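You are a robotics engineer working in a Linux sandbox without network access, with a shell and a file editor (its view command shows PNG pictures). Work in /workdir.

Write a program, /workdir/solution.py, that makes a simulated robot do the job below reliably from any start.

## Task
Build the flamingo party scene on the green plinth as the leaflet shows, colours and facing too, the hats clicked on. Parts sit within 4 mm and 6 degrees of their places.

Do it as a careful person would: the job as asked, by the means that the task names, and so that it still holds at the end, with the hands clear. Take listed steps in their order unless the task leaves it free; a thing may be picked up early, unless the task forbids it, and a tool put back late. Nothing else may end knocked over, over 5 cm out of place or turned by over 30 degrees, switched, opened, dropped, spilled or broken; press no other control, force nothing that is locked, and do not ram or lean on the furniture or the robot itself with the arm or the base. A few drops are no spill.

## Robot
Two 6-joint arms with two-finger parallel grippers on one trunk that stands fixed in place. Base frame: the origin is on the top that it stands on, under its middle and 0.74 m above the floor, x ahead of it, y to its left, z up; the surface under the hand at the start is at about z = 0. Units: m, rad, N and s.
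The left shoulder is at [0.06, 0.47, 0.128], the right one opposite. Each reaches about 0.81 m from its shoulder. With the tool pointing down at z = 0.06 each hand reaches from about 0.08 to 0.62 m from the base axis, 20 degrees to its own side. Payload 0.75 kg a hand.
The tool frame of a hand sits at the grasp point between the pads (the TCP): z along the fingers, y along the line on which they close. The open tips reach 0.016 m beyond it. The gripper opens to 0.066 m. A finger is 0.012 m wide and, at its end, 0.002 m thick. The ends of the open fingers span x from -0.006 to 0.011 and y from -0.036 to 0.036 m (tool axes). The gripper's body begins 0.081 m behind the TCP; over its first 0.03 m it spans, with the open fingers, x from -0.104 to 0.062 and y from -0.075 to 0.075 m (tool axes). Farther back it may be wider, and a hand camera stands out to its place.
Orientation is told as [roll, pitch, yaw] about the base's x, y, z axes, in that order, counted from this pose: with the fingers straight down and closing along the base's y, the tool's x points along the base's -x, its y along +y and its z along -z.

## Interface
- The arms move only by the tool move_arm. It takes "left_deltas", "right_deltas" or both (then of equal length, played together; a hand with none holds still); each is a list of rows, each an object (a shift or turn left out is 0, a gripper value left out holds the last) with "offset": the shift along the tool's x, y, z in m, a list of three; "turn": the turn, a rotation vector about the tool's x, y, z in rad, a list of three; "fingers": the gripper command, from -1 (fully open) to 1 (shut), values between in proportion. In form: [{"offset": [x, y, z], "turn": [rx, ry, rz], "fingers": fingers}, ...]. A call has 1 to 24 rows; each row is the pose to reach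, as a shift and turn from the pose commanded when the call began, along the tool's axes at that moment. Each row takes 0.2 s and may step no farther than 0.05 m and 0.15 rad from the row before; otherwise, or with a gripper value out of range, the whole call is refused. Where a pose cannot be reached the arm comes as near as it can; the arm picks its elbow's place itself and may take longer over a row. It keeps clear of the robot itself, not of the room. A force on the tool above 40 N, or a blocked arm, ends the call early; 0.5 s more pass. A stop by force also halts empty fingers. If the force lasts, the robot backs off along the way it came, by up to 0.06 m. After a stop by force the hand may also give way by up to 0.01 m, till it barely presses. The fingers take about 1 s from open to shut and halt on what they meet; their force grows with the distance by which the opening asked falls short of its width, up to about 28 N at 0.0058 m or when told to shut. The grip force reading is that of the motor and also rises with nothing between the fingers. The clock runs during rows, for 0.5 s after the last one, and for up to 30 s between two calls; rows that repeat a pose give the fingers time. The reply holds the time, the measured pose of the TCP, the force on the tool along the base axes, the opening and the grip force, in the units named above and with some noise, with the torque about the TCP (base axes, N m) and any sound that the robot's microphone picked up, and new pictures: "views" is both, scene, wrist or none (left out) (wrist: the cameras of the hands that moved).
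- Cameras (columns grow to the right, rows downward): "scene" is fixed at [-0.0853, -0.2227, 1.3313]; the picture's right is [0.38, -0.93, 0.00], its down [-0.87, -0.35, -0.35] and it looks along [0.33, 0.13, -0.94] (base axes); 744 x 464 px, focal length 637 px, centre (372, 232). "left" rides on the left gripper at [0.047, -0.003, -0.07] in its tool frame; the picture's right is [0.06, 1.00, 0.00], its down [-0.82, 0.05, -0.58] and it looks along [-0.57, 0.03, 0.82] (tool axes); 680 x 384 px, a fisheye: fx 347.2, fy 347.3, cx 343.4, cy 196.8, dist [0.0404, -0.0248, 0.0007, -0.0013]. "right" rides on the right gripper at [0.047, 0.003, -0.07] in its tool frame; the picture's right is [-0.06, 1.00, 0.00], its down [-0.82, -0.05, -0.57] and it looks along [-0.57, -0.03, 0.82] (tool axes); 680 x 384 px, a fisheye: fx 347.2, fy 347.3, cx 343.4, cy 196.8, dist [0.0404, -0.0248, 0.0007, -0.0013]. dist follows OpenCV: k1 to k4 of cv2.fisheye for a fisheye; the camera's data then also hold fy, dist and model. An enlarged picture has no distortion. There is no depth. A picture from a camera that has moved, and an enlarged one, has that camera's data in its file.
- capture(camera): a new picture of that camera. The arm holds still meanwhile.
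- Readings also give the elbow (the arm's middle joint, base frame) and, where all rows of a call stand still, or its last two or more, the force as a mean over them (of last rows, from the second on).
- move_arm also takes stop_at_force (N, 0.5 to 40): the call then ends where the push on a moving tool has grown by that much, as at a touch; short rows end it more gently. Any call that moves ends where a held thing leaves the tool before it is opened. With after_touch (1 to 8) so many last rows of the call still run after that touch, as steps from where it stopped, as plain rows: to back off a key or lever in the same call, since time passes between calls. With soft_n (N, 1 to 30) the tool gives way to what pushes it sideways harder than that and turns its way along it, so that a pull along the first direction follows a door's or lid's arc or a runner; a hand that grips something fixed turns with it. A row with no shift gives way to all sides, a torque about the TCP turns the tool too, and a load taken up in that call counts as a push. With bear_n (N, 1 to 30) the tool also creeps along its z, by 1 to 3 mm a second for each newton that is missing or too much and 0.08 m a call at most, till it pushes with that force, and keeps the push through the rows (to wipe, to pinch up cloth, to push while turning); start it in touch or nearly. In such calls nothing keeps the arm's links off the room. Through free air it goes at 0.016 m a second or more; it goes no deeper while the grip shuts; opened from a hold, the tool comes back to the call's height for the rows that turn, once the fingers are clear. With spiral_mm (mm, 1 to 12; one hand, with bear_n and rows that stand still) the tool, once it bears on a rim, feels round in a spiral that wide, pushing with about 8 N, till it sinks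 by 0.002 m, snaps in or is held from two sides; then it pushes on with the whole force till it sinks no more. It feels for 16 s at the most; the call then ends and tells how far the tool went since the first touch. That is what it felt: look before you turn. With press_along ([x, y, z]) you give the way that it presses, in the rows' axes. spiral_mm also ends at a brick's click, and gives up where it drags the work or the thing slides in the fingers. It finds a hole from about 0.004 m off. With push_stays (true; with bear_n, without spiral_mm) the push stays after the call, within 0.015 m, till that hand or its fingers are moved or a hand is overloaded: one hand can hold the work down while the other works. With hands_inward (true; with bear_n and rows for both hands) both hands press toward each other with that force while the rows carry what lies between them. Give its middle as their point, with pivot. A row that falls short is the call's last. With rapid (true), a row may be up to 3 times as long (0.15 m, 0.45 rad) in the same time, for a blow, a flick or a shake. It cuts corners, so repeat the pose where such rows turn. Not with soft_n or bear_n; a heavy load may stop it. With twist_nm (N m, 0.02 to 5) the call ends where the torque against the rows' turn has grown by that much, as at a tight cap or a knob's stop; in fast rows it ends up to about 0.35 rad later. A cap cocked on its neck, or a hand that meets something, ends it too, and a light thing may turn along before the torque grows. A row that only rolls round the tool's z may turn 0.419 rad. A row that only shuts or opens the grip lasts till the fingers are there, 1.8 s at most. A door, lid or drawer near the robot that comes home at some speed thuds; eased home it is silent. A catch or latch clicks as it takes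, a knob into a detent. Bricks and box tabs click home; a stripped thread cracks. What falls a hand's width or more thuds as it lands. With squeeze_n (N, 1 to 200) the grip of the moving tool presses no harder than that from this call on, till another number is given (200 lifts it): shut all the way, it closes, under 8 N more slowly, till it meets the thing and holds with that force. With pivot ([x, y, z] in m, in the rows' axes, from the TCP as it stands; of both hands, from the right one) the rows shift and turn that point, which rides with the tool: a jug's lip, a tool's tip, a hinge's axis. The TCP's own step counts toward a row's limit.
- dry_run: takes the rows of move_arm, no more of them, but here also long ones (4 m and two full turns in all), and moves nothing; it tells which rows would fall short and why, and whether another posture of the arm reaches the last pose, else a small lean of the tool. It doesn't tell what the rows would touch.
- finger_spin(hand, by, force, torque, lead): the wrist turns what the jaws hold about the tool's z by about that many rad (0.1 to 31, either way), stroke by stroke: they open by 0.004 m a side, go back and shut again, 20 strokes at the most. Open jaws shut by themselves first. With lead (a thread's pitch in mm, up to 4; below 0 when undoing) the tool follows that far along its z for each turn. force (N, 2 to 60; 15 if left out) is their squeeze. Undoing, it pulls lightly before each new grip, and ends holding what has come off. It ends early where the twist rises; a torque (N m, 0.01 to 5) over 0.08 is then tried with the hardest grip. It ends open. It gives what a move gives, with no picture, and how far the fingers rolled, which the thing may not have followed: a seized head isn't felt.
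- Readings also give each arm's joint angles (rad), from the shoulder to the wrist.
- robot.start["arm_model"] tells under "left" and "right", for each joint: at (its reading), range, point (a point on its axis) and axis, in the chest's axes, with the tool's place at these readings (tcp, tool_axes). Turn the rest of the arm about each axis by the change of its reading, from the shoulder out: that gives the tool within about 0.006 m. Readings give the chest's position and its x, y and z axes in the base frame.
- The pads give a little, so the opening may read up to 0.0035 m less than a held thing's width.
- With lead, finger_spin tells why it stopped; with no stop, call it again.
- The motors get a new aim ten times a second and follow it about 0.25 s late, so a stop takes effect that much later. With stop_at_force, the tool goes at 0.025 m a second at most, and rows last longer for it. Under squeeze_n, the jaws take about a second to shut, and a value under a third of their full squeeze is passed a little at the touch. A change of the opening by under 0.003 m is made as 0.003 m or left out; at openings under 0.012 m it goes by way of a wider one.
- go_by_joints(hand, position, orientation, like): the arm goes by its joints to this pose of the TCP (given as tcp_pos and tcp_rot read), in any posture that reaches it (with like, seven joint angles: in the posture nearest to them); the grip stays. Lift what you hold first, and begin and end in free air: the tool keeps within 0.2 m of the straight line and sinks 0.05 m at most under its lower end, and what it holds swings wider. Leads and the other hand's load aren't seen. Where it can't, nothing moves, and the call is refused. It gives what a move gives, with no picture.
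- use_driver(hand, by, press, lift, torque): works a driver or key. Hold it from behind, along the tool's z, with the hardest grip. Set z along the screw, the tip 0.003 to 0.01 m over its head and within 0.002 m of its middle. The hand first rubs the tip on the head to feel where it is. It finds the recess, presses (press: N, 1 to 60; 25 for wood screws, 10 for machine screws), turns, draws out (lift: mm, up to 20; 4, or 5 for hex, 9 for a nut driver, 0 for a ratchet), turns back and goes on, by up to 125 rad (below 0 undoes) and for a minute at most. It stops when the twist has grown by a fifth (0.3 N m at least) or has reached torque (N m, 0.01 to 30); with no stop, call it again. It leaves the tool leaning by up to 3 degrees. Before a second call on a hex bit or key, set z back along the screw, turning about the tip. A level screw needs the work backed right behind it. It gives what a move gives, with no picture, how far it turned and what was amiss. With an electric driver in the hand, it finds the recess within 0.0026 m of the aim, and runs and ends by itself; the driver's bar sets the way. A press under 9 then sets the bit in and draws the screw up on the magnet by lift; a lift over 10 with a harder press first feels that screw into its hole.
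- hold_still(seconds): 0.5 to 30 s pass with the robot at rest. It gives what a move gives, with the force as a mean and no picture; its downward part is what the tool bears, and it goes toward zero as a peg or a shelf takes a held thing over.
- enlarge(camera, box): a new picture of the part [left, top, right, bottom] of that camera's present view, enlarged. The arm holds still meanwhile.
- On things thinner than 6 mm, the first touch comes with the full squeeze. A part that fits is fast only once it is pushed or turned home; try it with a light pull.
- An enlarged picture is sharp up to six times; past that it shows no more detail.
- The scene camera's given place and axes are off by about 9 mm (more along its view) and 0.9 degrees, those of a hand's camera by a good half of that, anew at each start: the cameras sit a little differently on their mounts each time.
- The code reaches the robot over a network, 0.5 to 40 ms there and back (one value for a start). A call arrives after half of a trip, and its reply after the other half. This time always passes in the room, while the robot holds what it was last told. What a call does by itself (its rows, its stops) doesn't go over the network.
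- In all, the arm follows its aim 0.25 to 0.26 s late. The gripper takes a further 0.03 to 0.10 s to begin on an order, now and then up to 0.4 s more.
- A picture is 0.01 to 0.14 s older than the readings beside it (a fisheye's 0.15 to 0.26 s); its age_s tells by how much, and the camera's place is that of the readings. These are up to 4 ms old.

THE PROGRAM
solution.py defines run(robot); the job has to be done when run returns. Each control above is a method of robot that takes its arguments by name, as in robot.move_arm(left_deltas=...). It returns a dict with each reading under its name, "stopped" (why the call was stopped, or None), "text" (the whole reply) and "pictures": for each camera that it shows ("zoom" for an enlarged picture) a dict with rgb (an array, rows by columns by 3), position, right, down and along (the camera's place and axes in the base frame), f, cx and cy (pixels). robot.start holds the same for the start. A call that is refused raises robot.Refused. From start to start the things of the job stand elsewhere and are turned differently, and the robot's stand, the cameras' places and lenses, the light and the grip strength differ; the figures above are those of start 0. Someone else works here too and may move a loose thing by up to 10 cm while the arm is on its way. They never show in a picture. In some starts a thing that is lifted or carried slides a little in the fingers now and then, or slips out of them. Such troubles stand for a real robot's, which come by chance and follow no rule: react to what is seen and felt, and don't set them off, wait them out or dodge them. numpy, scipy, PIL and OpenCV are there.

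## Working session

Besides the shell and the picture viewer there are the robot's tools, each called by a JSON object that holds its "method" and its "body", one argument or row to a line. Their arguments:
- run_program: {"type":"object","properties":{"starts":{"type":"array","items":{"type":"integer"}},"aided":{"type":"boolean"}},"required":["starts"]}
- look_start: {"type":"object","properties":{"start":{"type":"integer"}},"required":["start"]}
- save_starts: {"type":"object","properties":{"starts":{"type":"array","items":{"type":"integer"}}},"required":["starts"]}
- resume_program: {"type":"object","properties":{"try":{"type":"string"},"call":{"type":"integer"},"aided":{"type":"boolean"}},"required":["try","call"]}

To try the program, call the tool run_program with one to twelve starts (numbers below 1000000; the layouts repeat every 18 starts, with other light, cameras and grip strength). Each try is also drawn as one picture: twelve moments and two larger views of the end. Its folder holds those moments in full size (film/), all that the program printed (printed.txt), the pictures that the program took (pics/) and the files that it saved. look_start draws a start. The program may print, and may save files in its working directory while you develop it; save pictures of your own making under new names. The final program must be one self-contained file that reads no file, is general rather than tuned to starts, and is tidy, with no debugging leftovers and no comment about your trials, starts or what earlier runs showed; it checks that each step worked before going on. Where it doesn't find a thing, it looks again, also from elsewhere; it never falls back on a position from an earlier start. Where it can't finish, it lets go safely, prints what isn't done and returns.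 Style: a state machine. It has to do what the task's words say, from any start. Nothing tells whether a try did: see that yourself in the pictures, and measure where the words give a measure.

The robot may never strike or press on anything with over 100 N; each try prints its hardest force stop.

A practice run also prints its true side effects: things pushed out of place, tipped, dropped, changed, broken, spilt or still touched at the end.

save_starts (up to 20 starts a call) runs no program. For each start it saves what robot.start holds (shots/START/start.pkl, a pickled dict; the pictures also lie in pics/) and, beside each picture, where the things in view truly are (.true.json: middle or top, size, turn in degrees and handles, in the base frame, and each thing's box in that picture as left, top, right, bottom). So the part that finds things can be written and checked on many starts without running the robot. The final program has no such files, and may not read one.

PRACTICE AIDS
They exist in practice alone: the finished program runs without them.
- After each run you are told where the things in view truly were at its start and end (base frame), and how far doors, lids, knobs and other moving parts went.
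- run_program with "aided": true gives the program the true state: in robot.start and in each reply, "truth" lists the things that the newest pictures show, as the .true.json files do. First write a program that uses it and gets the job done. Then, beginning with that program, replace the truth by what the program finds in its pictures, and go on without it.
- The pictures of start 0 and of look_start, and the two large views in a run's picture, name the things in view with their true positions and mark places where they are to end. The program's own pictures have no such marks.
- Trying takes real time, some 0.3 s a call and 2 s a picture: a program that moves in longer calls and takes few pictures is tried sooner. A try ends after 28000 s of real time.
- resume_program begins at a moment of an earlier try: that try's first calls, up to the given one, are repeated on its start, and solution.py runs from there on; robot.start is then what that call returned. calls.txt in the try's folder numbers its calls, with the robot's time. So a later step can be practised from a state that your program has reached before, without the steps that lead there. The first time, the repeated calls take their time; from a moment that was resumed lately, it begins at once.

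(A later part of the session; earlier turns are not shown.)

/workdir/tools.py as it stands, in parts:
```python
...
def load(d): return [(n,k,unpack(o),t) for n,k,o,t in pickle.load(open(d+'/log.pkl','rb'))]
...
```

{"method": "run_program", "body": {
  "starts": [103,104,105,106,107,108,109,110,111,112,113,114],
  "aided": false
}}

```text
start 103: the program ran to its end; ended at 1576 s after 850 calls; force stops 0; side effects: none; picture: runs/039_start103/film.png
truly, at the start (base frame, m): flamingo figure middle [0.377, 0.23, 0.067], turned -90.0 degrees; flamingo figure middle [0.377, 0.15, 0.061], turned -90.0 degrees; balloon bunch middle [0.327, 0.23, 0.03], turned -90.0 degrees; balloon bunch middle [0.327, 0.15, 0.03], turned -90.0 degrees; balloon bunch middle [0.277, 0.19, 0.03], turned -90.0 degrees; backdrop middle [0.427, 0.19, 0.091], turned -90.0 degrees; tall balloon middle [0.377, -0.346, 0.065], turned -90.0 degrees; tall balloon middle [0.418, -0.224, 0.065], turned -90.0 degrees; short balloon middle [0.332, -0.305, 0.045], turned -90.0 degrees; short balloon middle [0.313, -0.289, 0.029], turned -162.0 degrees; tall balloon middle [0.416, -0.304, 0.065], turned -90.0 degrees; tall balloon middle [0.378, -0.264, 0.065], turned -90.0 degrees; short balloon middle [0.45, -0.174, 0.011], turned -111.0 degrees; short balloon middle [0.428, -0.121, 0.013], turned 28.0 degrees; toy present middle [0.243, -0.452, 0.014], turned 163.0 degrees; toy present middle [0.176, -0.073, 0.02], turned 19.0 degrees
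truly, at the end (base frame, m): flamingo figure middle [0.267, -0.022, 0.071], turned -91.0 degrees; flamingo figure middle [0.27, -0.093, 0.065], turned 89.0 degrees; balloon bunch middle [0.212, 0.005, 0.034], turned -92.0 degrees; balloon bunch middle [0.239, -0.058, 0.034], turned -91.0 degrees; balloon bunch middle [0.209, -0.119, 0.034], turned -91.0 degrees; backdrop middle [0.304, -0.059, 0.095], turned -91.0 degrees; tall balloon middle [0.302, 0.028, 0.069], turned 179.0 degrees; tall balloon middle [0.281, 0.05, 0.069], turned 12.0 degrees; short balloon middle [0.256, 0.022, 0.049], turned -46.0 degrees; short balloon middle [0.233, 0.051, 0.049], turned -59.0 degrees; tall balloon middle [0.298, -0.147, 0.069], turned -46.0 degrees; tall balloon middle [0.273, -0.171, 0.069], turned -75.0 degrees; short balloon middle [0.254, -0.142, 0.049], turned 74.0 degrees; short balloon middle [0.228, -0.168, 0.049], turned 83.0 degrees; toy present middle [0.211, -0.04, 0.026], turned -91.0 degrees; toy present middle [0.21, -0.074, 0.026], turned -1.0 degrees
The scene is built.

start 104: the program ran to its end; ended at 1445 s after 769 calls; force stops 0; side effects: none; picture: runs/039_start104/film.png
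truly, at the start (base frame, m): flamingo figure middle [0.427, 0.23, 0.067], turned -90.0 degrees; flamingo figure middle [0.427, 0.15, 0.061], turned -90.0 degrees; balloon bunch middle [0.377, 0.23, 0.03], turned -90.0 degrees; balloon bunch middle [0.377, 0.15, 0.03], turned -90.0 degrees; balloon bunch middle [0.327, 0.19, 0.03], turned -90.0 degrees; backdrop middle [0.477, 0.19, 0.091], turned -90.0 degrees; tall balloon middle [0.426, -0.346, 0.065], turned -90.0 degrees; tall balloon middle [0.467, -0.224, 0.065], turned -90.0 degrees; short balloon middle [0.326, -0.307, 0.025], turned -59.0 degrees; short balloon middle [0.504, -0.286, 0.013], turned 11.0 degrees; tall balloon middle [0.466, -0.304, 0.065], turned -90.0 degrees; tall balloon middle [0.427, -0.264, 0.065], turned -90.0 degrees; short balloon middle [0.47, -0.073, 0.013], turned 83.0 degrees; short balloon middle [0.425, 0.033, 0.013], turned -116.0 degrees; toy present middle [0.278, -0.361, 0.02], turned 76.0 degrees; toy present middle [0.213, 0.09, 0.02], turned -105.0 degrees
truly, at the end (base frame, m): flamingo figure middle [0.321, -0.01, 0.071], turned -91.0 degrees; flamingo figure middle [0.32, -0.08, 0.065], turned 89.0 degrees; balloon bunch middle [0.263, 0.016, 0.034], turned -91.0 degrees; balloon bunch middle [0.291, -0.045, 0.034], turned -91.0 degrees; balloon bunch middle [0.262, -0.107, 0.034], turned -91.0 degrees; backdrop middle [0.357, -0.046, 0.095], turned -91.0 degrees; tall balloon middle [0.351, 0.039, 0.069], turned -59.0 degrees; tall balloon middle [0.332, 0.063, 0.069], turned -16.0 degrees; short balloon middle [0.306, 0.034, 0.049], turned -13.0 degrees; short balloon middle [0.282, 0.063, 0.049], turned 119.0 degrees; tall balloon middle [0.355, -0.131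, 0.069], turned -76.0 degrees; tall balloon middle [0.326, -0.158, 0.069], turned -76.0 degrees; short balloon middle [0.306, -0.129, 0.049], turned 90.0 degrees; short balloon middle [0.28, -0.156, 0.049], turned 73.0 degrees; toy present middle [0.263, -0.028, 0.026], turned 179.0 degrees; toy present middle [0.263, -0.062, 0.026], turned -91.0 degrees
The scene is built.

start 105: the program ran to its end; ended at 1245 s after 668 calls; force stops 0; side effects: none; picture: runs/039_start105/film.png
truly, at the start (base frame, m): flamingo figure middle [0.427, 0.23, 0.067], turned -90.0 degrees; flamingo figure middle [0.427, 0.15, 0.061], turned -90.0 degrees; balloon bunch middle [0.377, 0.23, 0.03], turned -90.0 degrees; balloon bunch middle [0.377, 0.15, 0.03], turned -90.0 degrees; balloon bunch middle [0.327, 0.19, 0.03], turned -90.0 degrees; backdrop middle [0.477, 0.19, 0.091], turned -90.0 degrees; tall balloon middle [0.426, -0.346, 0.065], turned -90.0 degrees; tall balloon middle [0.468, -0.224, 0.065], turned -90.0 degrees; short balloon middle [0.382, -0.305, 0.045], turned -90.0 degrees; short balloon middle [0.302, -0.252, 0.013], turned -15.0 degrees; tall balloon middle [0.466, -0.304, 0.065], turned -90.0 degrees; tall balloon middle [0.427, -0.264, 0.065], turned -90.0 degrees; short balloon middle [0.495, -0.174, 0.013], turned 16.0 degrees; short balloon middle [0.386, -0.167, 0.013], turned -55.0 degrees; toy present middle [0.214, -0.4, 0.014], turned -102.0 degrees; toy present middle [0.113, -0.17, 0.014], turned -135.0 degrees
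truly, at the end (base frame, m): flamingo figure middle [0.326, -0.008, 0.071], turned -90.0 degrees; flamingo figure middle [0.324, -0.078, 0.065], turned 90.0 degrees; balloon bunch middle [0.266, 0.018, 0.034], turned -90.0 degrees; balloon bunch middle [0.294, -0.044, 0.034], turned -90.0 degrees; balloon bunch middle [0.266, -0.106, 0.034], turned -90.0 degrees; backdrop middle [0.355, -0.044, 0.095], turned -90.0 degrees; tall balloon middle [0.356, 0.043, 0.069], turned -60.0 degrees; tall balloon middle [0.335, 0.065, 0.069], turned 9.0 degrees; short balloon middle [0.308, 0.037, 0.049], turned -62.0 degrees; short balloon middle [0.286, 0.066, 0.049], turned 106.0 degrees; tall balloon middle [0.356, -0.132, 0.069], turned -75.0 degrees; tall balloon middle [0.337, -0.156, 0.069], turned -75.0 degrees; short balloon middle [0.311, -0.127, 0.049], turned 176.0 degrees; short balloon middle [0.285, -0.153, 0.049], turned -96.0 degrees; toy present middle [0.266, -0.028, 0.026], turned 0.0 degrees; toy present middle [0.265, -0.062, 0.026], turned -90.0 degrees
The scene is built.

start 106: the program ran to its end; ended at 1382 s after 727 calls; force stops 0; side effects: none; picture: runs/039_start106/film.png
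truly, at the start (base frame, m): flamingo figure middle [0.377, 0.23, 0.067], turned -90.0 degrees; flamingo figure middle [0.377, 0.15, 0.061], turned -90.0 degrees; balloon bunch middle [0.327, 0.23, 0.03], turned -90.0 degrees; balloon bunch middle [0.327, 0.15, 0.03], turned -90.0 degrees; balloon bunch middle [0.277, 0.19, 0.03], turned -90.0 degrees; backdrop middle [0.427, 0.19, 0.091], turned -90.0 degrees; tall balloon middle [0.376, -0.346, 0.065], turned -90.0 degrees; tall balloon middle [0.417, -0.224, 0.065], turned -90.0 degrees; short balloon middle [0.458, -0.391, 0.007], turned 160.0 degrees; short balloon middle [0.31, -0.308, 0.029], turned 162.0 degrees; tall balloon middle [0.416, -0.304, 0.065], turned -90.0 degrees; tall balloon middle [0.377, -0.264, 0.065], turned -90.0 degrees; short balloon middle [0.393, -0.191, 0.013], turned -44.0 degrees; short balloon middle [0.404, -0.138, 0.013], turned 146.0 degrees; toy present middle [0.232, -0.303, 0.02], turned 158.0 degrees; toy present middle [0.178, -0.227, 0.02], turned 115.0 degrees
truly, at the end (base frame, m): flamingo figure middle [0.269, -0.01, 0.071], turned -90.0 degrees; flamingo figure middle [0.274, -0.08, 0.065], turned 90.0 degrees; balloon bunch middle [0.214, 0.016, 0.034], turned -90.0 degrees; balloon bunch middle [0.241, -0.046, 0.034], turned -90.0 degrees; balloon bunch middle [0.213, -0.108, 0.034], turned -90.0 degrees; backdrop middle [0.303, -0.046, 0.095], turned -90.0 degrees; tall balloon middle [0.305, 0.036, 0.069], turned -29.0 degrees; tall balloon middle [0.282, 0.063, 0.069], turned -13.0 degrees; short balloon middle [0.257, 0.034, 0.049], turned -87.0 degrees; short balloon middle [0.234, 0.062, 0.049], turned 170.0 degrees; tall balloon middle [0.301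, -0.131, 0.069], turned -61.0 degrees; tall balloon middle [0.278, -0.159, 0.069], turned -73.0 degrees; short balloon middle [0.257, -0.128, 0.049], turned 33.0 degrees; short balloon middle [0.233, -0.156, 0.049], turned 90.0 degrees; toy present middle [0.214, -0.029, 0.026], turned 179.0 degrees; toy present middle [0.214, -0.063, 0.026], turned 178.0 degrees
The scene is built.

start 107: the program ran to its end; ended at 1234 s after 676 calls; force stops 0; side effects: none; picture: runs/039_start107/film.png
truly, at the start (base frame, m): flamingo figure middle [0.427, 0.23, 0.067], turned -90.0 degrees; flamingo figure middle [0.427, 0.15, 0.061], turned -90.0 degrees; balloon bunch middle [0.377, 0.23, 0.03], turned -90.0 degrees; balloon bunch middle [0.377, 0.15, 0.03], turned -90.0 degrees; balloon bunch middle [0.327, 0.19, 0.03], turned -90.0 degrees; backdrop middle [0.477, 0.19, 0.091], turned -90.0 degrees; tall balloon middle [0.427, -0.346, 0.065], turned -90.0 degrees; tall balloon middle [0.468, -0.223, 0.065], turned -90.0 degrees; short balloon middle [0.351, -0.383, 0.009], turned -71.0 degrees; short balloon middle [0.306, -0.283, 0.013], turned 170.0 degrees; tall balloon middle [0.466, -0.304, 0.065], turned -90.0 degrees; tall balloon middle [0.428, -0.264, 0.065], turned -90.0 degrees; short balloon middle [0.458, 0.03, 0.013], turned -55.0 degrees; short balloon middle [0.382, -0.225, 0.045], turned -90.0 degrees; toy present middle [0.297, -0.402, 0.014], turned -49.0 degrees; toy present middle [0.145, -0.175, 0.014], turned -111.0 degrees
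truly, at the end (base frame, m): flamingo figure middle [0.322, -0.009, 0.071], turned -91.0 degrees; flamingo figure middle [0.322, -0.079, 0.065], turned 89.0 degrees; balloon bunch middle [0.264, 0.018, 0.034], turned -90.0 degrees; balloon bunch middle [0.292, -0.045, 0.034], turned -91.0 degrees; balloon bunch middle [0.264, -0.106, 0.034], turned -90.0 degrees; backdrop middle [0.357, -0.045, 0.095], turned -90.0 degrees; tall balloon middle [0.355, 0.042, 0.069], turned -59.0 degrees; tall balloon middle [0.334, 0.069, 0.069], turned -29.0 degrees; short balloon middle [0.308, 0.037, 0.049], turned -154.0 degrees; short balloon middle [0.283, 0.067, 0.049], turned 103.0 degrees; tall balloon middle [0.354, -0.133, 0.069], turned -76.0 degrees; tall balloon middle [0.332, -0.16, 0.069], turned -75.0 degrees; short balloon middle [0.306, -0.129, 0.049], turned 75.0 degrees; short balloon middle [0.284, -0.155, 0.049], turned -89.0 degrees; toy present middle [0.264, -0.028, 0.026], turned 0.0 degrees; toy present middle [0.264, -0.062, 0.026], turned -91.0 degrees
The scene is built.

start 108: the program ran to its end; ended at 1378 s after 749 calls; force stops 0; side effects: none; picture: runs/039_start108/film.png
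truly, at the start (base frame, m): flamingo figure middle [0.427, 0.23, 0.067], turned -90.0 degrees; flamingo figure middle [0.427, 0.15, 0.061], turned -90.0 degrees; balloon bunch middle [0.377, 0.23, 0.03], turned -90.0 degrees; balloon bunch middle [0.377, 0.15, 0.03], turned -90.0 degrees; balloon bunch middle [0.327, 0.19, 0.03], turned -90.0 degrees; backdrop middle [0.477, 0.19, 0.091], turned -90.0 degrees; tall balloon middle [0.427, -0.346, 0.065], turned -90.0 degrees; tall balloon middle [0.467, -0.224, 0.065], turned -90.0 degrees; short balloon middle [0.394, -0.36, 0.026], turned -59.0 degrees; short balloon middle [0.484, -0.373, 0.011], turned 122.0 degrees; tall balloon middle [0.466, -0.304, 0.065], turned -90.0 degrees; tall balloon middle [0.428, -0.264, 0.065], turned -90.0 degrees; short balloon middle [0.315, -0.21, 0.013], turned 158.0 degrees; short balloon middle [0.433, -0.148, 0.013], turned -61.0 degrees; toy present middle [0.239, -0.387, 0.014], turned 92.0 degrees; toy present middle [0.234, -0.215, 0.02], turned 71.0 degrees
truly, at the end (base frame, m): flamingo figure middle [0.322, -0.009, 0.071], turned -90.0 degrees; flamingo figure middle [0.322, -0.08, 0.065], turned 90.0 degrees; balloon bunch middle [0.264, 0.017, 0.034], turned -90.0 degrees; balloon bunch middle [0.292, -0.045, 0.034], turned -90.0 degrees; balloon bunch middle [0.264, -0.107, 0.034], turned -90.0 degrees; backdrop middle [0.356, -0.045, 0.095], turned -90.0 degrees; tall balloon middle [0.354, 0.037, 0.069], turned -59.0 degrees; tall balloon middle [0.33, 0.064, 0.068], turned -2.0 degrees; short balloon middle [0.31, 0.035, 0.049], turned -37.0 degrees; short balloon middle [0.285, 0.063, 0.049], turned 97.0 degrees; tall balloon middle [0.354, -0.134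, 0.069], turned -75.0 degrees; tall balloon middle [0.335, -0.157, 0.069], turned -75.0 degrees; short balloon middle [0.306, -0.129, 0.049], turned 150.0 degrees; short balloon middle [0.282, -0.157, 0.049], turned 105.0 degrees; toy present middle [0.264, -0.028, 0.026], turned 180.0 degrees; toy present middle [0.264, -0.063, 0.026], turned 90.0 degrees
The scene is built.

start 109: the program ran to its end; ended at 1553 s after 835 calls; force stops 0; side effects: none; picture: runs/039_start109/film.png
truly, at the start (base frame, m): flamingo figure middle [0.427, 0.23, 0.067], turned -90.0 degrees; flamingo figure middle [0.427, 0.15, 0.061], turned -90.0 degrees; balloon bunch middle [0.377, 0.23, 0.03], turned -90.0 degrees; balloon bunch middle [0.377, 0.15, 0.03], turned -90.0 degrees; balloon bunch middle [0.327, 0.19, 0.03], turned -90.0 degrees; backdrop middle [0.477, 0.19, 0.091], turned -90.0 degrees; tall balloon middle [0.426, -0.346, 0.065], turned -90.0 degrees; tall balloon middle [0.468, -0.224, 0.065], turned -90.0 degrees; short balloon middle [0.421, -0.385, 0.007], turned 81.0 degrees; short balloon middle [0.33, -0.305, 0.027], turned -51.0 degrees; tall balloon middle [0.466, -0.304, 0.065], turned -90.0 degrees; tall balloon middle [0.427, -0.264, 0.065], turned -90.0 degrees; short balloon middle [0.424, -0.17, 0.013], turned 35.0 degrees; short balloon middle [0.514, -0.083, 0.011], turned -119.0 degrees; toy present middle [0.214, -0.357, 0.02], turned -32.0 degrees; toy present middle [0.289, -0.194, 0.02], turned -26.0 degrees
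truly, at the end (base frame, m): flamingo figure middle [0.321, -0.008, 0.071], turned -90.0 degrees; flamingo figure middle [0.323, -0.078, 0.065], turned 90.0 degrees; balloon bunch middle [0.265, 0.018, 0.034], turned -90.0 degrees; balloon bunch middle [0.293, -0.045, 0.034], turned -90.0 degrees; balloon bunch middle [0.265, -0.106, 0.034], turned -90.0 degrees; backdrop middle [0.355, -0.044, 0.095], turned -90.0 degrees; tall balloon middle [0.357, 0.038, 0.068], turned -97.0 degrees; tall balloon middle [0.331, 0.07, 0.068], turned -90.0 degrees; short balloon middle [0.309, 0.036, 0.049], turned -177.0 degrees; short balloon middle [0.284, 0.064, 0.049], turned -88.0 degrees; tall balloon middle [0.356, -0.132, 0.069], turned -76.0 degrees; tall balloon middle [0.33, -0.157, 0.069], turned -75.0 degrees; short balloon middle [0.309, -0.128, 0.049], turned -143.0 degrees; short balloon middle [0.283, -0.156, 0.049], turned 76.0 degrees; toy present middle [0.264, -0.028, 0.026], turned 0.0 degrees; toy present middle [0.265, -0.062, 0.026], turned 0.0 degrees
The scene is built.

start 110: the program ran to its end; ended at 1278 s after 688 calls; force stops 0; side effects: none; picture: runs/039_start110/film.png
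truly, at the start (base frame, m): flamingo figure middle [0.427, 0.23, 0.067], turned -90.0 degrees; flamingo figure middle [0.427, 0.15, 0.061], turned -90.0 degrees; balloon bunch middle [0.377, 0.23, 0.03], turned -90.0 degrees; balloon bunch middle [0.377, 0.15, 0.03], turned -90.0 degrees; balloon bunch middle [0.327, 0.19, 0.03], turned -90.0 degrees; backdrop middle [0.477, 0.19, 0.091], turned -90.0 degrees; tall balloon middle [0.427, -0.346, 0.065], turned -90.0 degrees; tall balloon middle [0.468, -0.223, 0.065], turned -90.0 degrees; short balloon middle [0.519, -0.308, 0.009], turned 18.0 degrees; short balloon middle [0.371, -0.415, 0.007], turned -83.0 degrees; tall balloon middle [0.466, -0.304, 0.065], turned -90.0 degrees; tall balloon middle [0.428, -0.264, 0.065], turned -90.0 degrees; short balloon middle [0.444, -0.118, 0.013], turned 137.0 degrees; short balloon middle [0.49, 0.005, 0.013], turned -26.0 degrees; toy present middle [0.302, -0.318, 0.02], turned -111.0 degrees; toy present middle [0.115, -0.157, 0.014], turned 80.0 degrees
truly, at the end (base frame, m): flamingo figure middle [0.323, -0.009, 0.071], turned -90.0 degrees; flamingo figure middle [0.321, -0.079, 0.065], turned 90.0 degrees; balloon bunch middle [0.265, 0.018, 0.034], turned -90.0 degrees; balloon bunch middle [0.293, -0.045, 0.034], turned -90.0 degrees; balloon bunch middle [0.265, -0.106, 0.034], turned -90.0 degrees; backdrop middle [0.357, -0.045, 0.095], turned -90.0 degrees; tall balloon middle [0.352, 0.04, 0.069], turned -42.0 degrees; tall balloon middle [0.336, 0.069, 0.068], turned -31.0 degrees; short balloon middle [0.309, 0.037, 0.049], turned -169.0 degrees; short balloon middle [0.285, 0.065, 0.049], turned -5.0 degrees; tall balloon middle [0.354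, -0.133, 0.069], turned -75.0 degrees; tall balloon middle [0.332, -0.16, 0.069], turned -75.0 degrees; short balloon middle [0.31, -0.129, 0.049], turned 78.0 degrees; short balloon middle [0.283, -0.156, 0.049], turned 88.0 degrees; toy present middle [0.264, -0.028, 0.026], turned -90.0 degrees; toy present middle [0.265, -0.062, 0.026], turned 89.0 degrees
The scene is built.

start 111: the program ran to its end; ended at 1630 s after 876 calls; force stops 0; side effects: none; picture: runs/039_start111/film.png
truly, at the start (base frame, m): flamingo figure middle [0.427, 0.23, 0.067], turned -90.0 degrees; flamingo figure middle [0.427, 0.15, 0.061], turned -90.0 degrees; balloon bunch middle [0.377, 0.23, 0.03], turned -90.0 degrees; balloon bunch middle [0.377, 0.15, 0.03], turned -90.0 degrees; balloon bunch middle [0.327, 0.19, 0.03], turned -90.0 degrees; backdrop middle [0.477, 0.19, 0.091], turned -90.0 degrees; tall balloon middle [0.426, -0.346, 0.065], turned -90.0 degrees; tall balloon middle [0.468, -0.224, 0.065], turned -90.0 degrees; short balloon middle [0.523, -0.395, 0.007], turned 104.0 degrees; short balloon middle [0.349, -0.385, 0.007], turned -79.0 degrees; tall balloon middle [0.466, -0.304, 0.065], turned -90.0 degrees; tall balloon middle [0.427, -0.264, 0.065], turned -90.0 degrees; short balloon middle [0.465, -0.065, 0.013], turned -32.0 degrees; short balloon middle [0.407, -0.149, 0.013], turned -29.0 degrees; toy present middle [0.261, -0.391, 0.008], turned -4.0 degrees; toy present middle [0.185, -0.173, 0.014], turned 91.0 degrees
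truly, at the end (base frame, m): flamingo figure middle [0.32, -0.01, 0.071], turned -90.0 degrees; flamingo figure middle [0.322, -0.08, 0.065], turned 90.0 degrees; balloon bunch middle [0.265, 0.016, 0.034], turned -90.0 degrees; balloon bunch middle [0.292, -0.045, 0.034], turned -91.0 degrees; balloon bunch middle [0.264, -0.107, 0.034], turned -90.0 degrees; backdrop middle [0.358, -0.046, 0.095], turned -90.0 degrees; tall balloon middle [0.354, 0.041, 0.069], turned -30.0 degrees; tall balloon middle [0.33, 0.068, 0.069], turned -55.0 degrees; short balloon middle [0.309, 0.035, 0.049], turned -178.0 degrees; short balloon middle [0.283, 0.063, 0.049], turned 135.0 degrees; tall balloon middle [0.353, -0.134, 0.069], turned -76.0 degrees; tall balloon middle [0.329, -0.158, 0.069], turned -76.0 degrees; short balloon middle [0.306, -0.126, 0.049], turned 172.0 degrees; short balloon middle [0.285, -0.154, 0.049], turned -135.0 degrees; toy present middle [0.264, -0.029, 0.026], turned 89.0 degrees; toy present middle [0.263, -0.063, 0.026], turned 89.0 degrees
The scene is built.

start 112: the program ran to its end; ended at 1318 s after 714 calls; force stops 0; side effects: none; picture: runs/039_start112/film.png
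truly, at the start (base frame, m): flamingo figure middle [0.427, 0.23, 0.067], turned -90.0 degrees; flamingo figure middle [0.427, 0.15, 0.061], turned -90.0 degrees; balloon bunch middle [0.377, 0.23, 0.03], turned -90.0 degrees; balloon bunch middle [0.377, 0.15, 0.03], turned -90.0 degrees; balloon bunch middle [0.327, 0.19, 0.03], turned -90.0 degrees; backdrop middle [0.477, 0.19, 0.091], turned -90.0 degrees; tall balloon middle [0.426, -0.346, 0.065], turned -90.0 degrees; tall balloon middle [0.468, -0.224, 0.065], turned -90.0 degrees; short balloon middle [0.499, -0.37, 0.009], turned -31.0 degrees; short balloon middle [0.34, -0.377, 0.01], turned 72.0 degrees; tall balloon middle [0.466, -0.304, 0.065], turned -90.0 degrees; tall balloon middle [0.427, -0.264, 0.065], turned -90.0 degrees; short balloon middle [0.321, -0.234, 0.023], turned 136.0 degrees; short balloon middle [0.416, 0.024, 0.013], turned -128.0 degrees; toy present middle [0.221, -0.329, 0.02], turned 26.0 degrees; toy present middle [0.221, -0.2, 0.02], turned -114.0 degrees
truly, at the end (base frame, m): flamingo figure middle [0.32, -0.009, 0.071], turned -90.0 degrees; flamingo figure middle [0.324, -0.079, 0.065], turned 90.0 degrees; balloon bunch middle [0.265, 0.018, 0.034], turned -91.0 degrees; balloon bunch middle [0.292, -0.045, 0.034], turned -90.0 degrees; balloon bunch middle [0.264, -0.106, 0.034], turned -90.0 degrees; backdrop middle [0.359, -0.045, 0.095], turned -90.0 degrees; tall balloon middle [0.356, 0.037, 0.069], turned -58.0 degrees; tall balloon middle [0.33, 0.067, 0.069], turned -15.0 degrees; short balloon middle [0.309, 0.036, 0.049], turned 142.0 degrees; short balloon middle [0.285, 0.065, 0.049], turned 75.0 degrees; tall balloon middle [0.351, -0.13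, 0.069], turned -76.0 degrees; tall balloon middle [0.332, -0.159, 0.069], turned -61.0 degrees; short balloon middle [0.308, -0.127, 0.049], turned 98.0 degrees; short balloon middle [0.282, -0.154, 0.049], turned 61.0 degrees; toy present middle [0.264, -0.028, 0.026], turned 90.0 degrees; toy present middle [0.264, -0.062, 0.026], turned -91.0 degrees
The scene is built.

start 113: the program ran to its end; ended at 1305 s after 695 calls; force stops 0; side effects: none; picture: runs/039_start113/film.png
truly, at the start (base frame, m): flamingo figure middle [0.427, 0.23, 0.067], turned -90.0 degrees; flamingo figure middle [0.427, 0.15, 0.061], turned -90.0 degrees; balloon bunch middle [0.377, 0.23, 0.03], turned -90.0 degrees; balloon bunch middle [0.377, 0.15, 0.03], turned -90.0 degrees; balloon bunch middle [0.327, 0.19, 0.03], turned -90.0 degrees; backdrop middle [0.477, 0.19, 0.091], turned -90.0 degrees; tall balloon middle [0.427, -0.346, 0.065], turned -90.0 degrees; tall balloon middle [0.468, -0.223, 0.065], turned -90.0 degrees; short balloon middle [0.505, -0.356, 0.012], turned 177.0 degrees; short balloon middle [0.302, -0.266, 0.013], turned 164.0 degrees; tall balloon middle [0.466, -0.304, 0.065], turned -90.0 degrees; tall balloon middle [0.428, -0.264, 0.065], turned -90.0 degrees; short balloon middle [0.342, -0.265, 0.045], turned -90.0 degrees; short balloon middle [0.46, 0.026, 0.013], turned -59.0 degrees; toy present middle [0.291, -0.408, 0.014], turned 65.0 degrees; toy present middle [0.282, -0.195, 0.02], turned -124.0 degrees
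truly, at the end (base frame, m): flamingo figure middle [0.324, -0.009, 0.071], turned -90.0 degrees; flamingo figure middle [0.322, -0.079, 0.065], turned 90.0 degrees; balloon bunch middle [0.266, 0.017, 0.034], turned -90.0 degrees; balloon bunch middle [0.294, -0.045, 0.034], turned -90.0 degrees; balloon bunch middle [0.266, -0.107, 0.034], turned -90.0 degrees; backdrop middle [0.358, -0.045, 0.095], turned -90.0 degrees; tall balloon middle [0.356, 0.038, 0.069], turned -59.0 degrees; tall balloon middle [0.334, 0.064, 0.069], turned -15.0 degrees; short balloon middle [0.31, 0.037, 0.049], turned 164.0 degrees; short balloon middle [0.285, 0.067, 0.049], turned 100.0 degrees; tall balloon middle [0.356, -0.127, 0.069], turned -75.0 degrees; tall balloon middle [0.337, -0.157, 0.069], turned -75.0 degrees; short balloon middle [0.309, -0.128, 0.049], turned -60.0 degrees; short balloon middle [0.286, -0.155, 0.049], turned 104.0 degrees; toy present middle [0.265, -0.028, 0.026], turned 180.0 degrees; toy present middle [0.266, -0.062, 0.026], turned -91.0 degrees
The scene is built.

start 114: the program ran to its end; ended at 1276 s after 689 calls; force stops 0; side effects: none; picture: runs/039_start114/film.png
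truly, at the start (base frame, m): flamingo figure middle [0.427, 0.23, 0.067], turned -90.0 degrees; flamingo figure middle [0.427, 0.15, 0.061], turned -90.0 degrees; balloon bunch middle [0.377, 0.23, 0.03], turned -90.0 degrees; balloon bunch middle [0.377, 0.15, 0.03], turned -90.0 degrees; balloon bunch middle [0.327, 0.19, 0.03], turned -90.0 degrees; backdrop middle [0.477, 0.19, 0.091], turned -90.0 degrees; tall balloon middle [0.426, -0.346, 0.065], turned -90.0 degrees; tall balloon middle [0.468, -0.224, 0.065], turned -90.0 degrees; short balloon middle [0.354, -0.31, 0.029], turned -162.0 degrees; short balloon middle [0.301, -0.26, 0.013], turned -31.0 degrees; tall balloon middle [0.466, -0.304, 0.065], turned -90.0 degrees; tall balloon middle [0.427, -0.264, 0.065], turned -90.0 degrees; short balloon middle [0.489, 0.006, 0.013], turned -155.0 degrees; short balloon middle [0.438, -0.09, 0.013], turned 80.0 degrees; toy present middle [0.202, -0.386, 0.014], turned -46.0 degrees; toy present middle [0.133, -0.163, 0.014], turned -53.0 degrees
truly, at the end (base frame, m): flamingo figure middle [0.323, -0.01, 0.071], turned -90.0 degrees; flamingo figure middle [0.323, -0.079, 0.065], turned 90.0 degrees; balloon bunch middle [0.266, 0.017, 0.034], turned -90.0 degrees; balloon bunch middle [0.293, -0.045, 0.034], turned -90.0 degrees; balloon bunch middle [0.265, -0.107, 0.034], turned -90.0 degrees; backdrop middle [0.356, -0.045, 0.095], turned -90.0 degrees; tall balloon middle [0.355, 0.042, 0.069], turned -59.0 degrees; tall balloon middle [0.334, 0.069, 0.069], turned -31.0 degrees; short balloon middle [0.311, 0.035, 0.049], turned -75.0 degrees; short balloon middle [0.285, 0.064, 0.049], turned 119.0 degrees; tall balloon middle [0.352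, -0.13, 0.069], turned -75.0 degrees; tall balloon middle [0.331, -0.158, 0.069], turned -63.0 degrees; short balloon middle [0.309, -0.126, 0.049], turned 75.0 degrees; short balloon middle [0.285, -0.155, 0.049], turned 90.0 degrees; toy present middle [0.265, -0.029, 0.026], turned 0.0 degrees; toy present middle [0.266, -0.062, 0.026], turned 0.0 degrees
The scene is built.
```

```bash
cd /workdir; ls runs/039_start103 | head -20; ls runs/039_start103/pics | tail -5; cat lean2.py; echo ----; cat tp.py; echo ---; cat audit.py; grep -n "def kit" -A45 solution.py
```

```text
calls.txt
film
film.png
pics
printed.txt
solution.py
906_zoom.png
909_zoom.json
909_zoom.png
911_zoom.json
911_zoom.png
from tools import *
run=int(sys.argv[1])
for d in sorted(glob.glob('runs/%03d_start*'%run)):
    fin={}
    for l in open(d+'/dev.txt'):
        m=re.match(r'inspect (.* tall balloon) ([\d.]+) \[(.*)\]',l)
        if m:
            v=np.array(m[3].split(),float);z=Rotation.from_rotvec(v[3:]/1000).as_matrix()[:,2];fin[m[1]]=(v[:3]+56.5*z)[:2]
    L=calls(d)
    for l in open(d+'/dev.txt'):
        w=l.split()
        if l.startswith('==') and w[2]=='release' and 'tall' in l:
            j=state(d,int(w[1]),'release');p=j.part;g=inv(j.scene.goal(p));T=g@j.grip.arm.tool;P=T@inv(j.grip.G)
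            head=1000*apply(P,p.shape.heart)[0,:2]
            a=j.grip.arm;a.read(L[int(w[1])+1][2]);T2=g@a.tool
            f=fin.get(str(p),np.zeros(2))
            print(d[-7:],str(p)[:6],a.side[0],'z',T[:3,2].round(1),'y',T[:3,1].round(1),'head',head.round(1),'foot',(1000*P[:3,3]).round(1),'spring',(1000*(T2-T)[:3,3]).round(1),'final',f.round(1),round(float(norm(f)),1))
----
"""tp.py RUN START lo hi [cols] [w]: tile of a try's pictures with numbers lo..hi -> viz/a.png"""
import sys,glob,os,cv2,numpy as np
run,s,lo,hi=map(int,sys.argv[1:5]);cols=int(sys.argv[5]) if len(sys.argv)>5 else 5;w=int(sys.argv[6]) if len(sys.argv)>6 else 380
d=sorted(glob.glob('/workdir/runs/%03d_start%d*'%(run,s)),key=len)[0]
fs=[f for f in sorted(glob.glob(d+'/pics/*.png'),key=lambda f:int(os.path.basename(f).split('_')[0])) if lo<=int(os.path.basename(f).split('_')[0])<=hi]
ims=[]
for f in fs:
    im=cv2.imread(f)[::-1,::-1];im=cv2.resize(im,(w,int(im.shape[0]*w/im.shape[1])),interpolation=cv2.INTER_AREA)
    im=np.ascontiguousarray(np.pad(im,((0,w-im.shape[0]),(0,0),(0,0))));cv2.putText(im,os.path.basename(f)[:-4],(4,16),0,.55,(0,0,255),2);ims.append(im)
while len(ims)%cols: ims.append(ims[0]*0)
cv2.imwrite('/workdir/viz/a.png',np.vstack([np.hstack(ims[i:i+cols]) for i in range(0,len(ims),cols)]))
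---
"""audit.py RUN [starts]: fast rows that the model gives little room, and calls that end beyond the soft limits"""
from tools import *
run=int(sys.argv[1])
for d in sorted(glob.glob('/workdir/runs/%03d_start*'%run)):
    if len(sys.argv)>2 and d.split('start')[1] not in sys.argv[2:]: continue
    L=calls(d);files={}
    for f in sorted(glob.glob(d+'/s*.pkl'),key=os.path.getmtime): files[int(os.path.basename(f)[1:5])]=f
    aim={};job=None;out=[];beyond=[];least=[]
    for i,(n,k,o,t) in enumerate(L):
        if i in files:
            job=restore(files[i],None)[0];A={a.side:a for a in job.arms}
        if n=='go_by_joints':
            aim[k['hand']]=inverse(k['hand'],pose(k['position'],Rotation.from_euler('xyz',k['orientation']).as_matrix()@FINGERS_DOWN))
        if n=='move_arm':
            side=next(iter(k))[:-7];rows=k[side+'_deltas']
            if 'offset' in rows[0]:
                T=forward(side,aim[side])[2]@from_twist(np.array([r['offset']+r['turn'] for r in rows]))
                aims=np.r_[aim[side][None],inverse(side,T)];aim[side]=aims[-1]
                if job:
                    a=A[side];q=aims+a.offsets-friction_lag(side,aims,0)
                    tips=apply(a.tool_at(q),hand_balls(0.03)[::9,:3]);step=norm(np.diff(tips,axis=0),axis=-1).max(1)
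                    fast=step>0.018
                    if fast.any():
                        qq=np.concatenate([np.linspace(q[j],q[j+1],4) for j in np.flatnonzero(fast)])
                        hb=hand_balls(round(a.opening,3));ob=job.scene.obstacles(job.part)
                        r=gaps(ob,apply(a.tool_at(qq),hb[:,:3]),hb[:,3]).min(1);least.append(r.min())
                        if r.min()<0.002: out.append('%d %s %s %.0f@%d/%d'%(i+1,t,side[0],1000*r.min(),r.argmin(),len(r)))
        if job and 'left_tcp_pos' in o:
            for a in job.arms: a.read(o)
            if n=='move_arm' and joint_room(A[side].reading)<0: beyond.append('%d %s %.0f'%(i+1,t,1000*joint_room(A[side].reading)))
    print(d[-11:],'tight:',out,'| beyond:',beyond,flush=True)
960:def kit():
961-    """The parts in the leaflet's order."""
962-    def seat(spot, angle=0):
963-        return pose((*spot[:2], 0)) @ turn(2, angle * DEG)
964-
965-    short, tall = balloon("short balloon", 74), balloon("tall balloon", 113)
966-    flamingos = [Part("orange", flamingo(0.88), seat(SLOTS[4])), Part("pink", flamingo(1), seat(SLOTS[3], 180))]
967-    return ([Part(colour, present(), seat(slot)) for colour, slot in zip(("teal", "blue"), SLOTS[6:])]
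968-            + [Part(colour, bunch(), seat(SLOTS[i])) for colour, i in (("pink", 2), ("yellow", 0), ("purple", 1))]
969-            + [Part(colour, short, seat(HOLES[i]))
970-               for colour, i in (("pink", 1), ("yellow", 2), ("orange", 0), ("purple", 3))]
971-            + flamingos
972-            + [Part(colour, hat(), pose(bearer.shape.corners[-20:].mean(0)), bearer)
973-               for colour, bearer in zip(("yellow", "teal"), flamingos[::-1])]
974-            + [Part(colour, tall, seat(HOLES[i]))
975-               for colour, i in (("purple", 5), ("yellow", 4), ("orange", 6), ("pink", 7))]
976-            + [Part("pale", backdrop(), seat(SLOTS[5]))])
977-
978-
979-# ------------------------------------------------------------- seeing the parts
980-
981-def outline(shape, T, view, spacing):
982-    """Points on the shape's outline in the view, the way that it runs there, and their pieces."""
983-    corners = apply(T, shape.corners)
984-    pixels = view.project(corners).astype("f4")
985-    hulls = [cv2.convexHull(flat, returnPoints=False)[:, 0] + start
986-             for flat, start in zip(np.split(pixels, shape.starts), np.r_[0, shape.starts])]
987-    a, b = np.concatenate(hulls), np.concatenate([np.roll(hull, -1) for hull in hulls])
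988-    owner = np.repeat(np.arange(len(hulls)), [len(hull) for hull in hulls])
989-    lengths = norm(pixels[b] - pixels[a], axis=1) + 1e-6
990-    normals = (pixels[b] - pixels[a])[:, ::-1] * [1, -1] / lengths[:, None]
991-    ends = np.cumsum(lengths)
992-    stations = np.arange(0, ends[-1], max(spacing, ends[-1] / 400))
993-    edge = np.searchsorted(ends, stations)
994-    share = ((ends[edge] - stations) / lengths[edge])[:, None]
995-    points = share * corners[a[edge]] + (1 - share) * corners[b[edge]]
996-    beside = share * pixels[a[edge]] + (1 - share) * pixels[b[edge]] + 1.5 * normals[edge]
997-    beyond = beside @ normals.T - np.sum(pixels[a] * normals, 1)
998-    free = (np.maximum.reduceat(beyond, np.flatnonzero(np.diff(owner, prepend=-1)), axis=1) > 0).all(1)
999-    return points[free], unit(corners[b] - corners[a])[edge[free]], owner[edge[free]]
1000-
1001-
1002-def find_edges(part, T, view, obstacles, reach):
1003-    """Looks across the outline for the part's edges. Gives the outline's points, the normals of the
1004-    planes of sight through them, how far along these the edges lie, how clear they are, and the count."""
1005-    size = view.pixel_size(apply(T, part.shape.heart)[0])
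```

```bash
cd /workdir && cat > fin.py <<'EOF'
"""fin.py RUN: the inspection pictures of each try -> viz/fin_K.png"""
import sys,glob,os,cv2,numpy as np,json
run=int(sys.argv[1]);ds=sorted(glob.glob('/workdir/runs/%03d_start*'%run))
rows=[]
for d in ds:
    fs=sorted(glob.glob(d+'/pics/*_zoom.png'),key=lambda f:int(os.path.basename(f).split('_')[0]))[-4:]
    ims=[]
    for f in fs:
        im=cv2.imread(f);j=json.load(open(f[:-4]+'.json'))
        if j['down'][2]>0: im=im[::-1,::-1]
        s=470/max(im.shape[:2]);im=cv2.resize(im,None,fx=s,fy=s,interpolation=cv2.INTER_AREA)
        im=np.ascontiguousarray(np.pad(im,((0,470-im.shape[0]),(0,470-im.shape[1]),(0,0))));cv2.putText(im,d.split('start')[1]+' '+os.path.basename(f)[:-9],(4,18),0,.6,(0,0,255),2);ims.append(im)
    rows.append(np.hstack(ims))
for k in range(0,len(rows),3): cv2.imwrite('/workdir/viz/fin_%d.png'%(k//3),np.vstack(rows[k:k+3]))
EOF
python3 fin.py 39; cat runs/039_start103/pics/911_zoom.json; grep -n "^HOLES\|^SLOTS" -A4 solution.py; ls runs/039_start103/film
```

```text
{"position": [0.2454, -0.3194, 0.2867], "right": [-0.9956, 0.0637, 0.0689], "down": [0.0857, 0.3172, 0.9445], "along": [0.0384, 0.9462, -0.3213], "f": 809.1, "cx": 342.5, "cy": 540.5, "age_s": 0.227}567:SLOTS = np.array([[-46, 62, 2.4, 15.5], [-46, -62, 2.4, 15.5], [-18, 0, 2.4, 15.5], [12, 36, 2.4, 15.5],
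568-                  [12, -34, 2.4, 15.5], [46, 0, 2.4, 50.5], [-46, 17, 8.75, 8.75], [-46, -17, 8.75, 8.75]]) * MM
569:HOLES = np.array([[-26, 110], [-2, 82], [-2, -82], [-26, -110], [22, 112], [44, 85], [44, -85], [22, -112]]) * MM
570-HOLE_RADIUS = 2.9 * MM
571-# The corners at the open fingers' ends that a hand's own camera sees, in the tool frame.
572-FINGER_CORNERS = np.array([[7.8, -33.3, 16], [-2, -33.3, 16], [7.8, 33.3, 16], [-2, 33.3, 16]]) * MM
573-
00_0s.png
01_48s.png
02_83s.png
03_176s.png
04_247s.png
05_391s.png
06_541s.png
07_786s.png
08_920s.png
09_1139s.png
10_1332s.png
11_1576s.png
```

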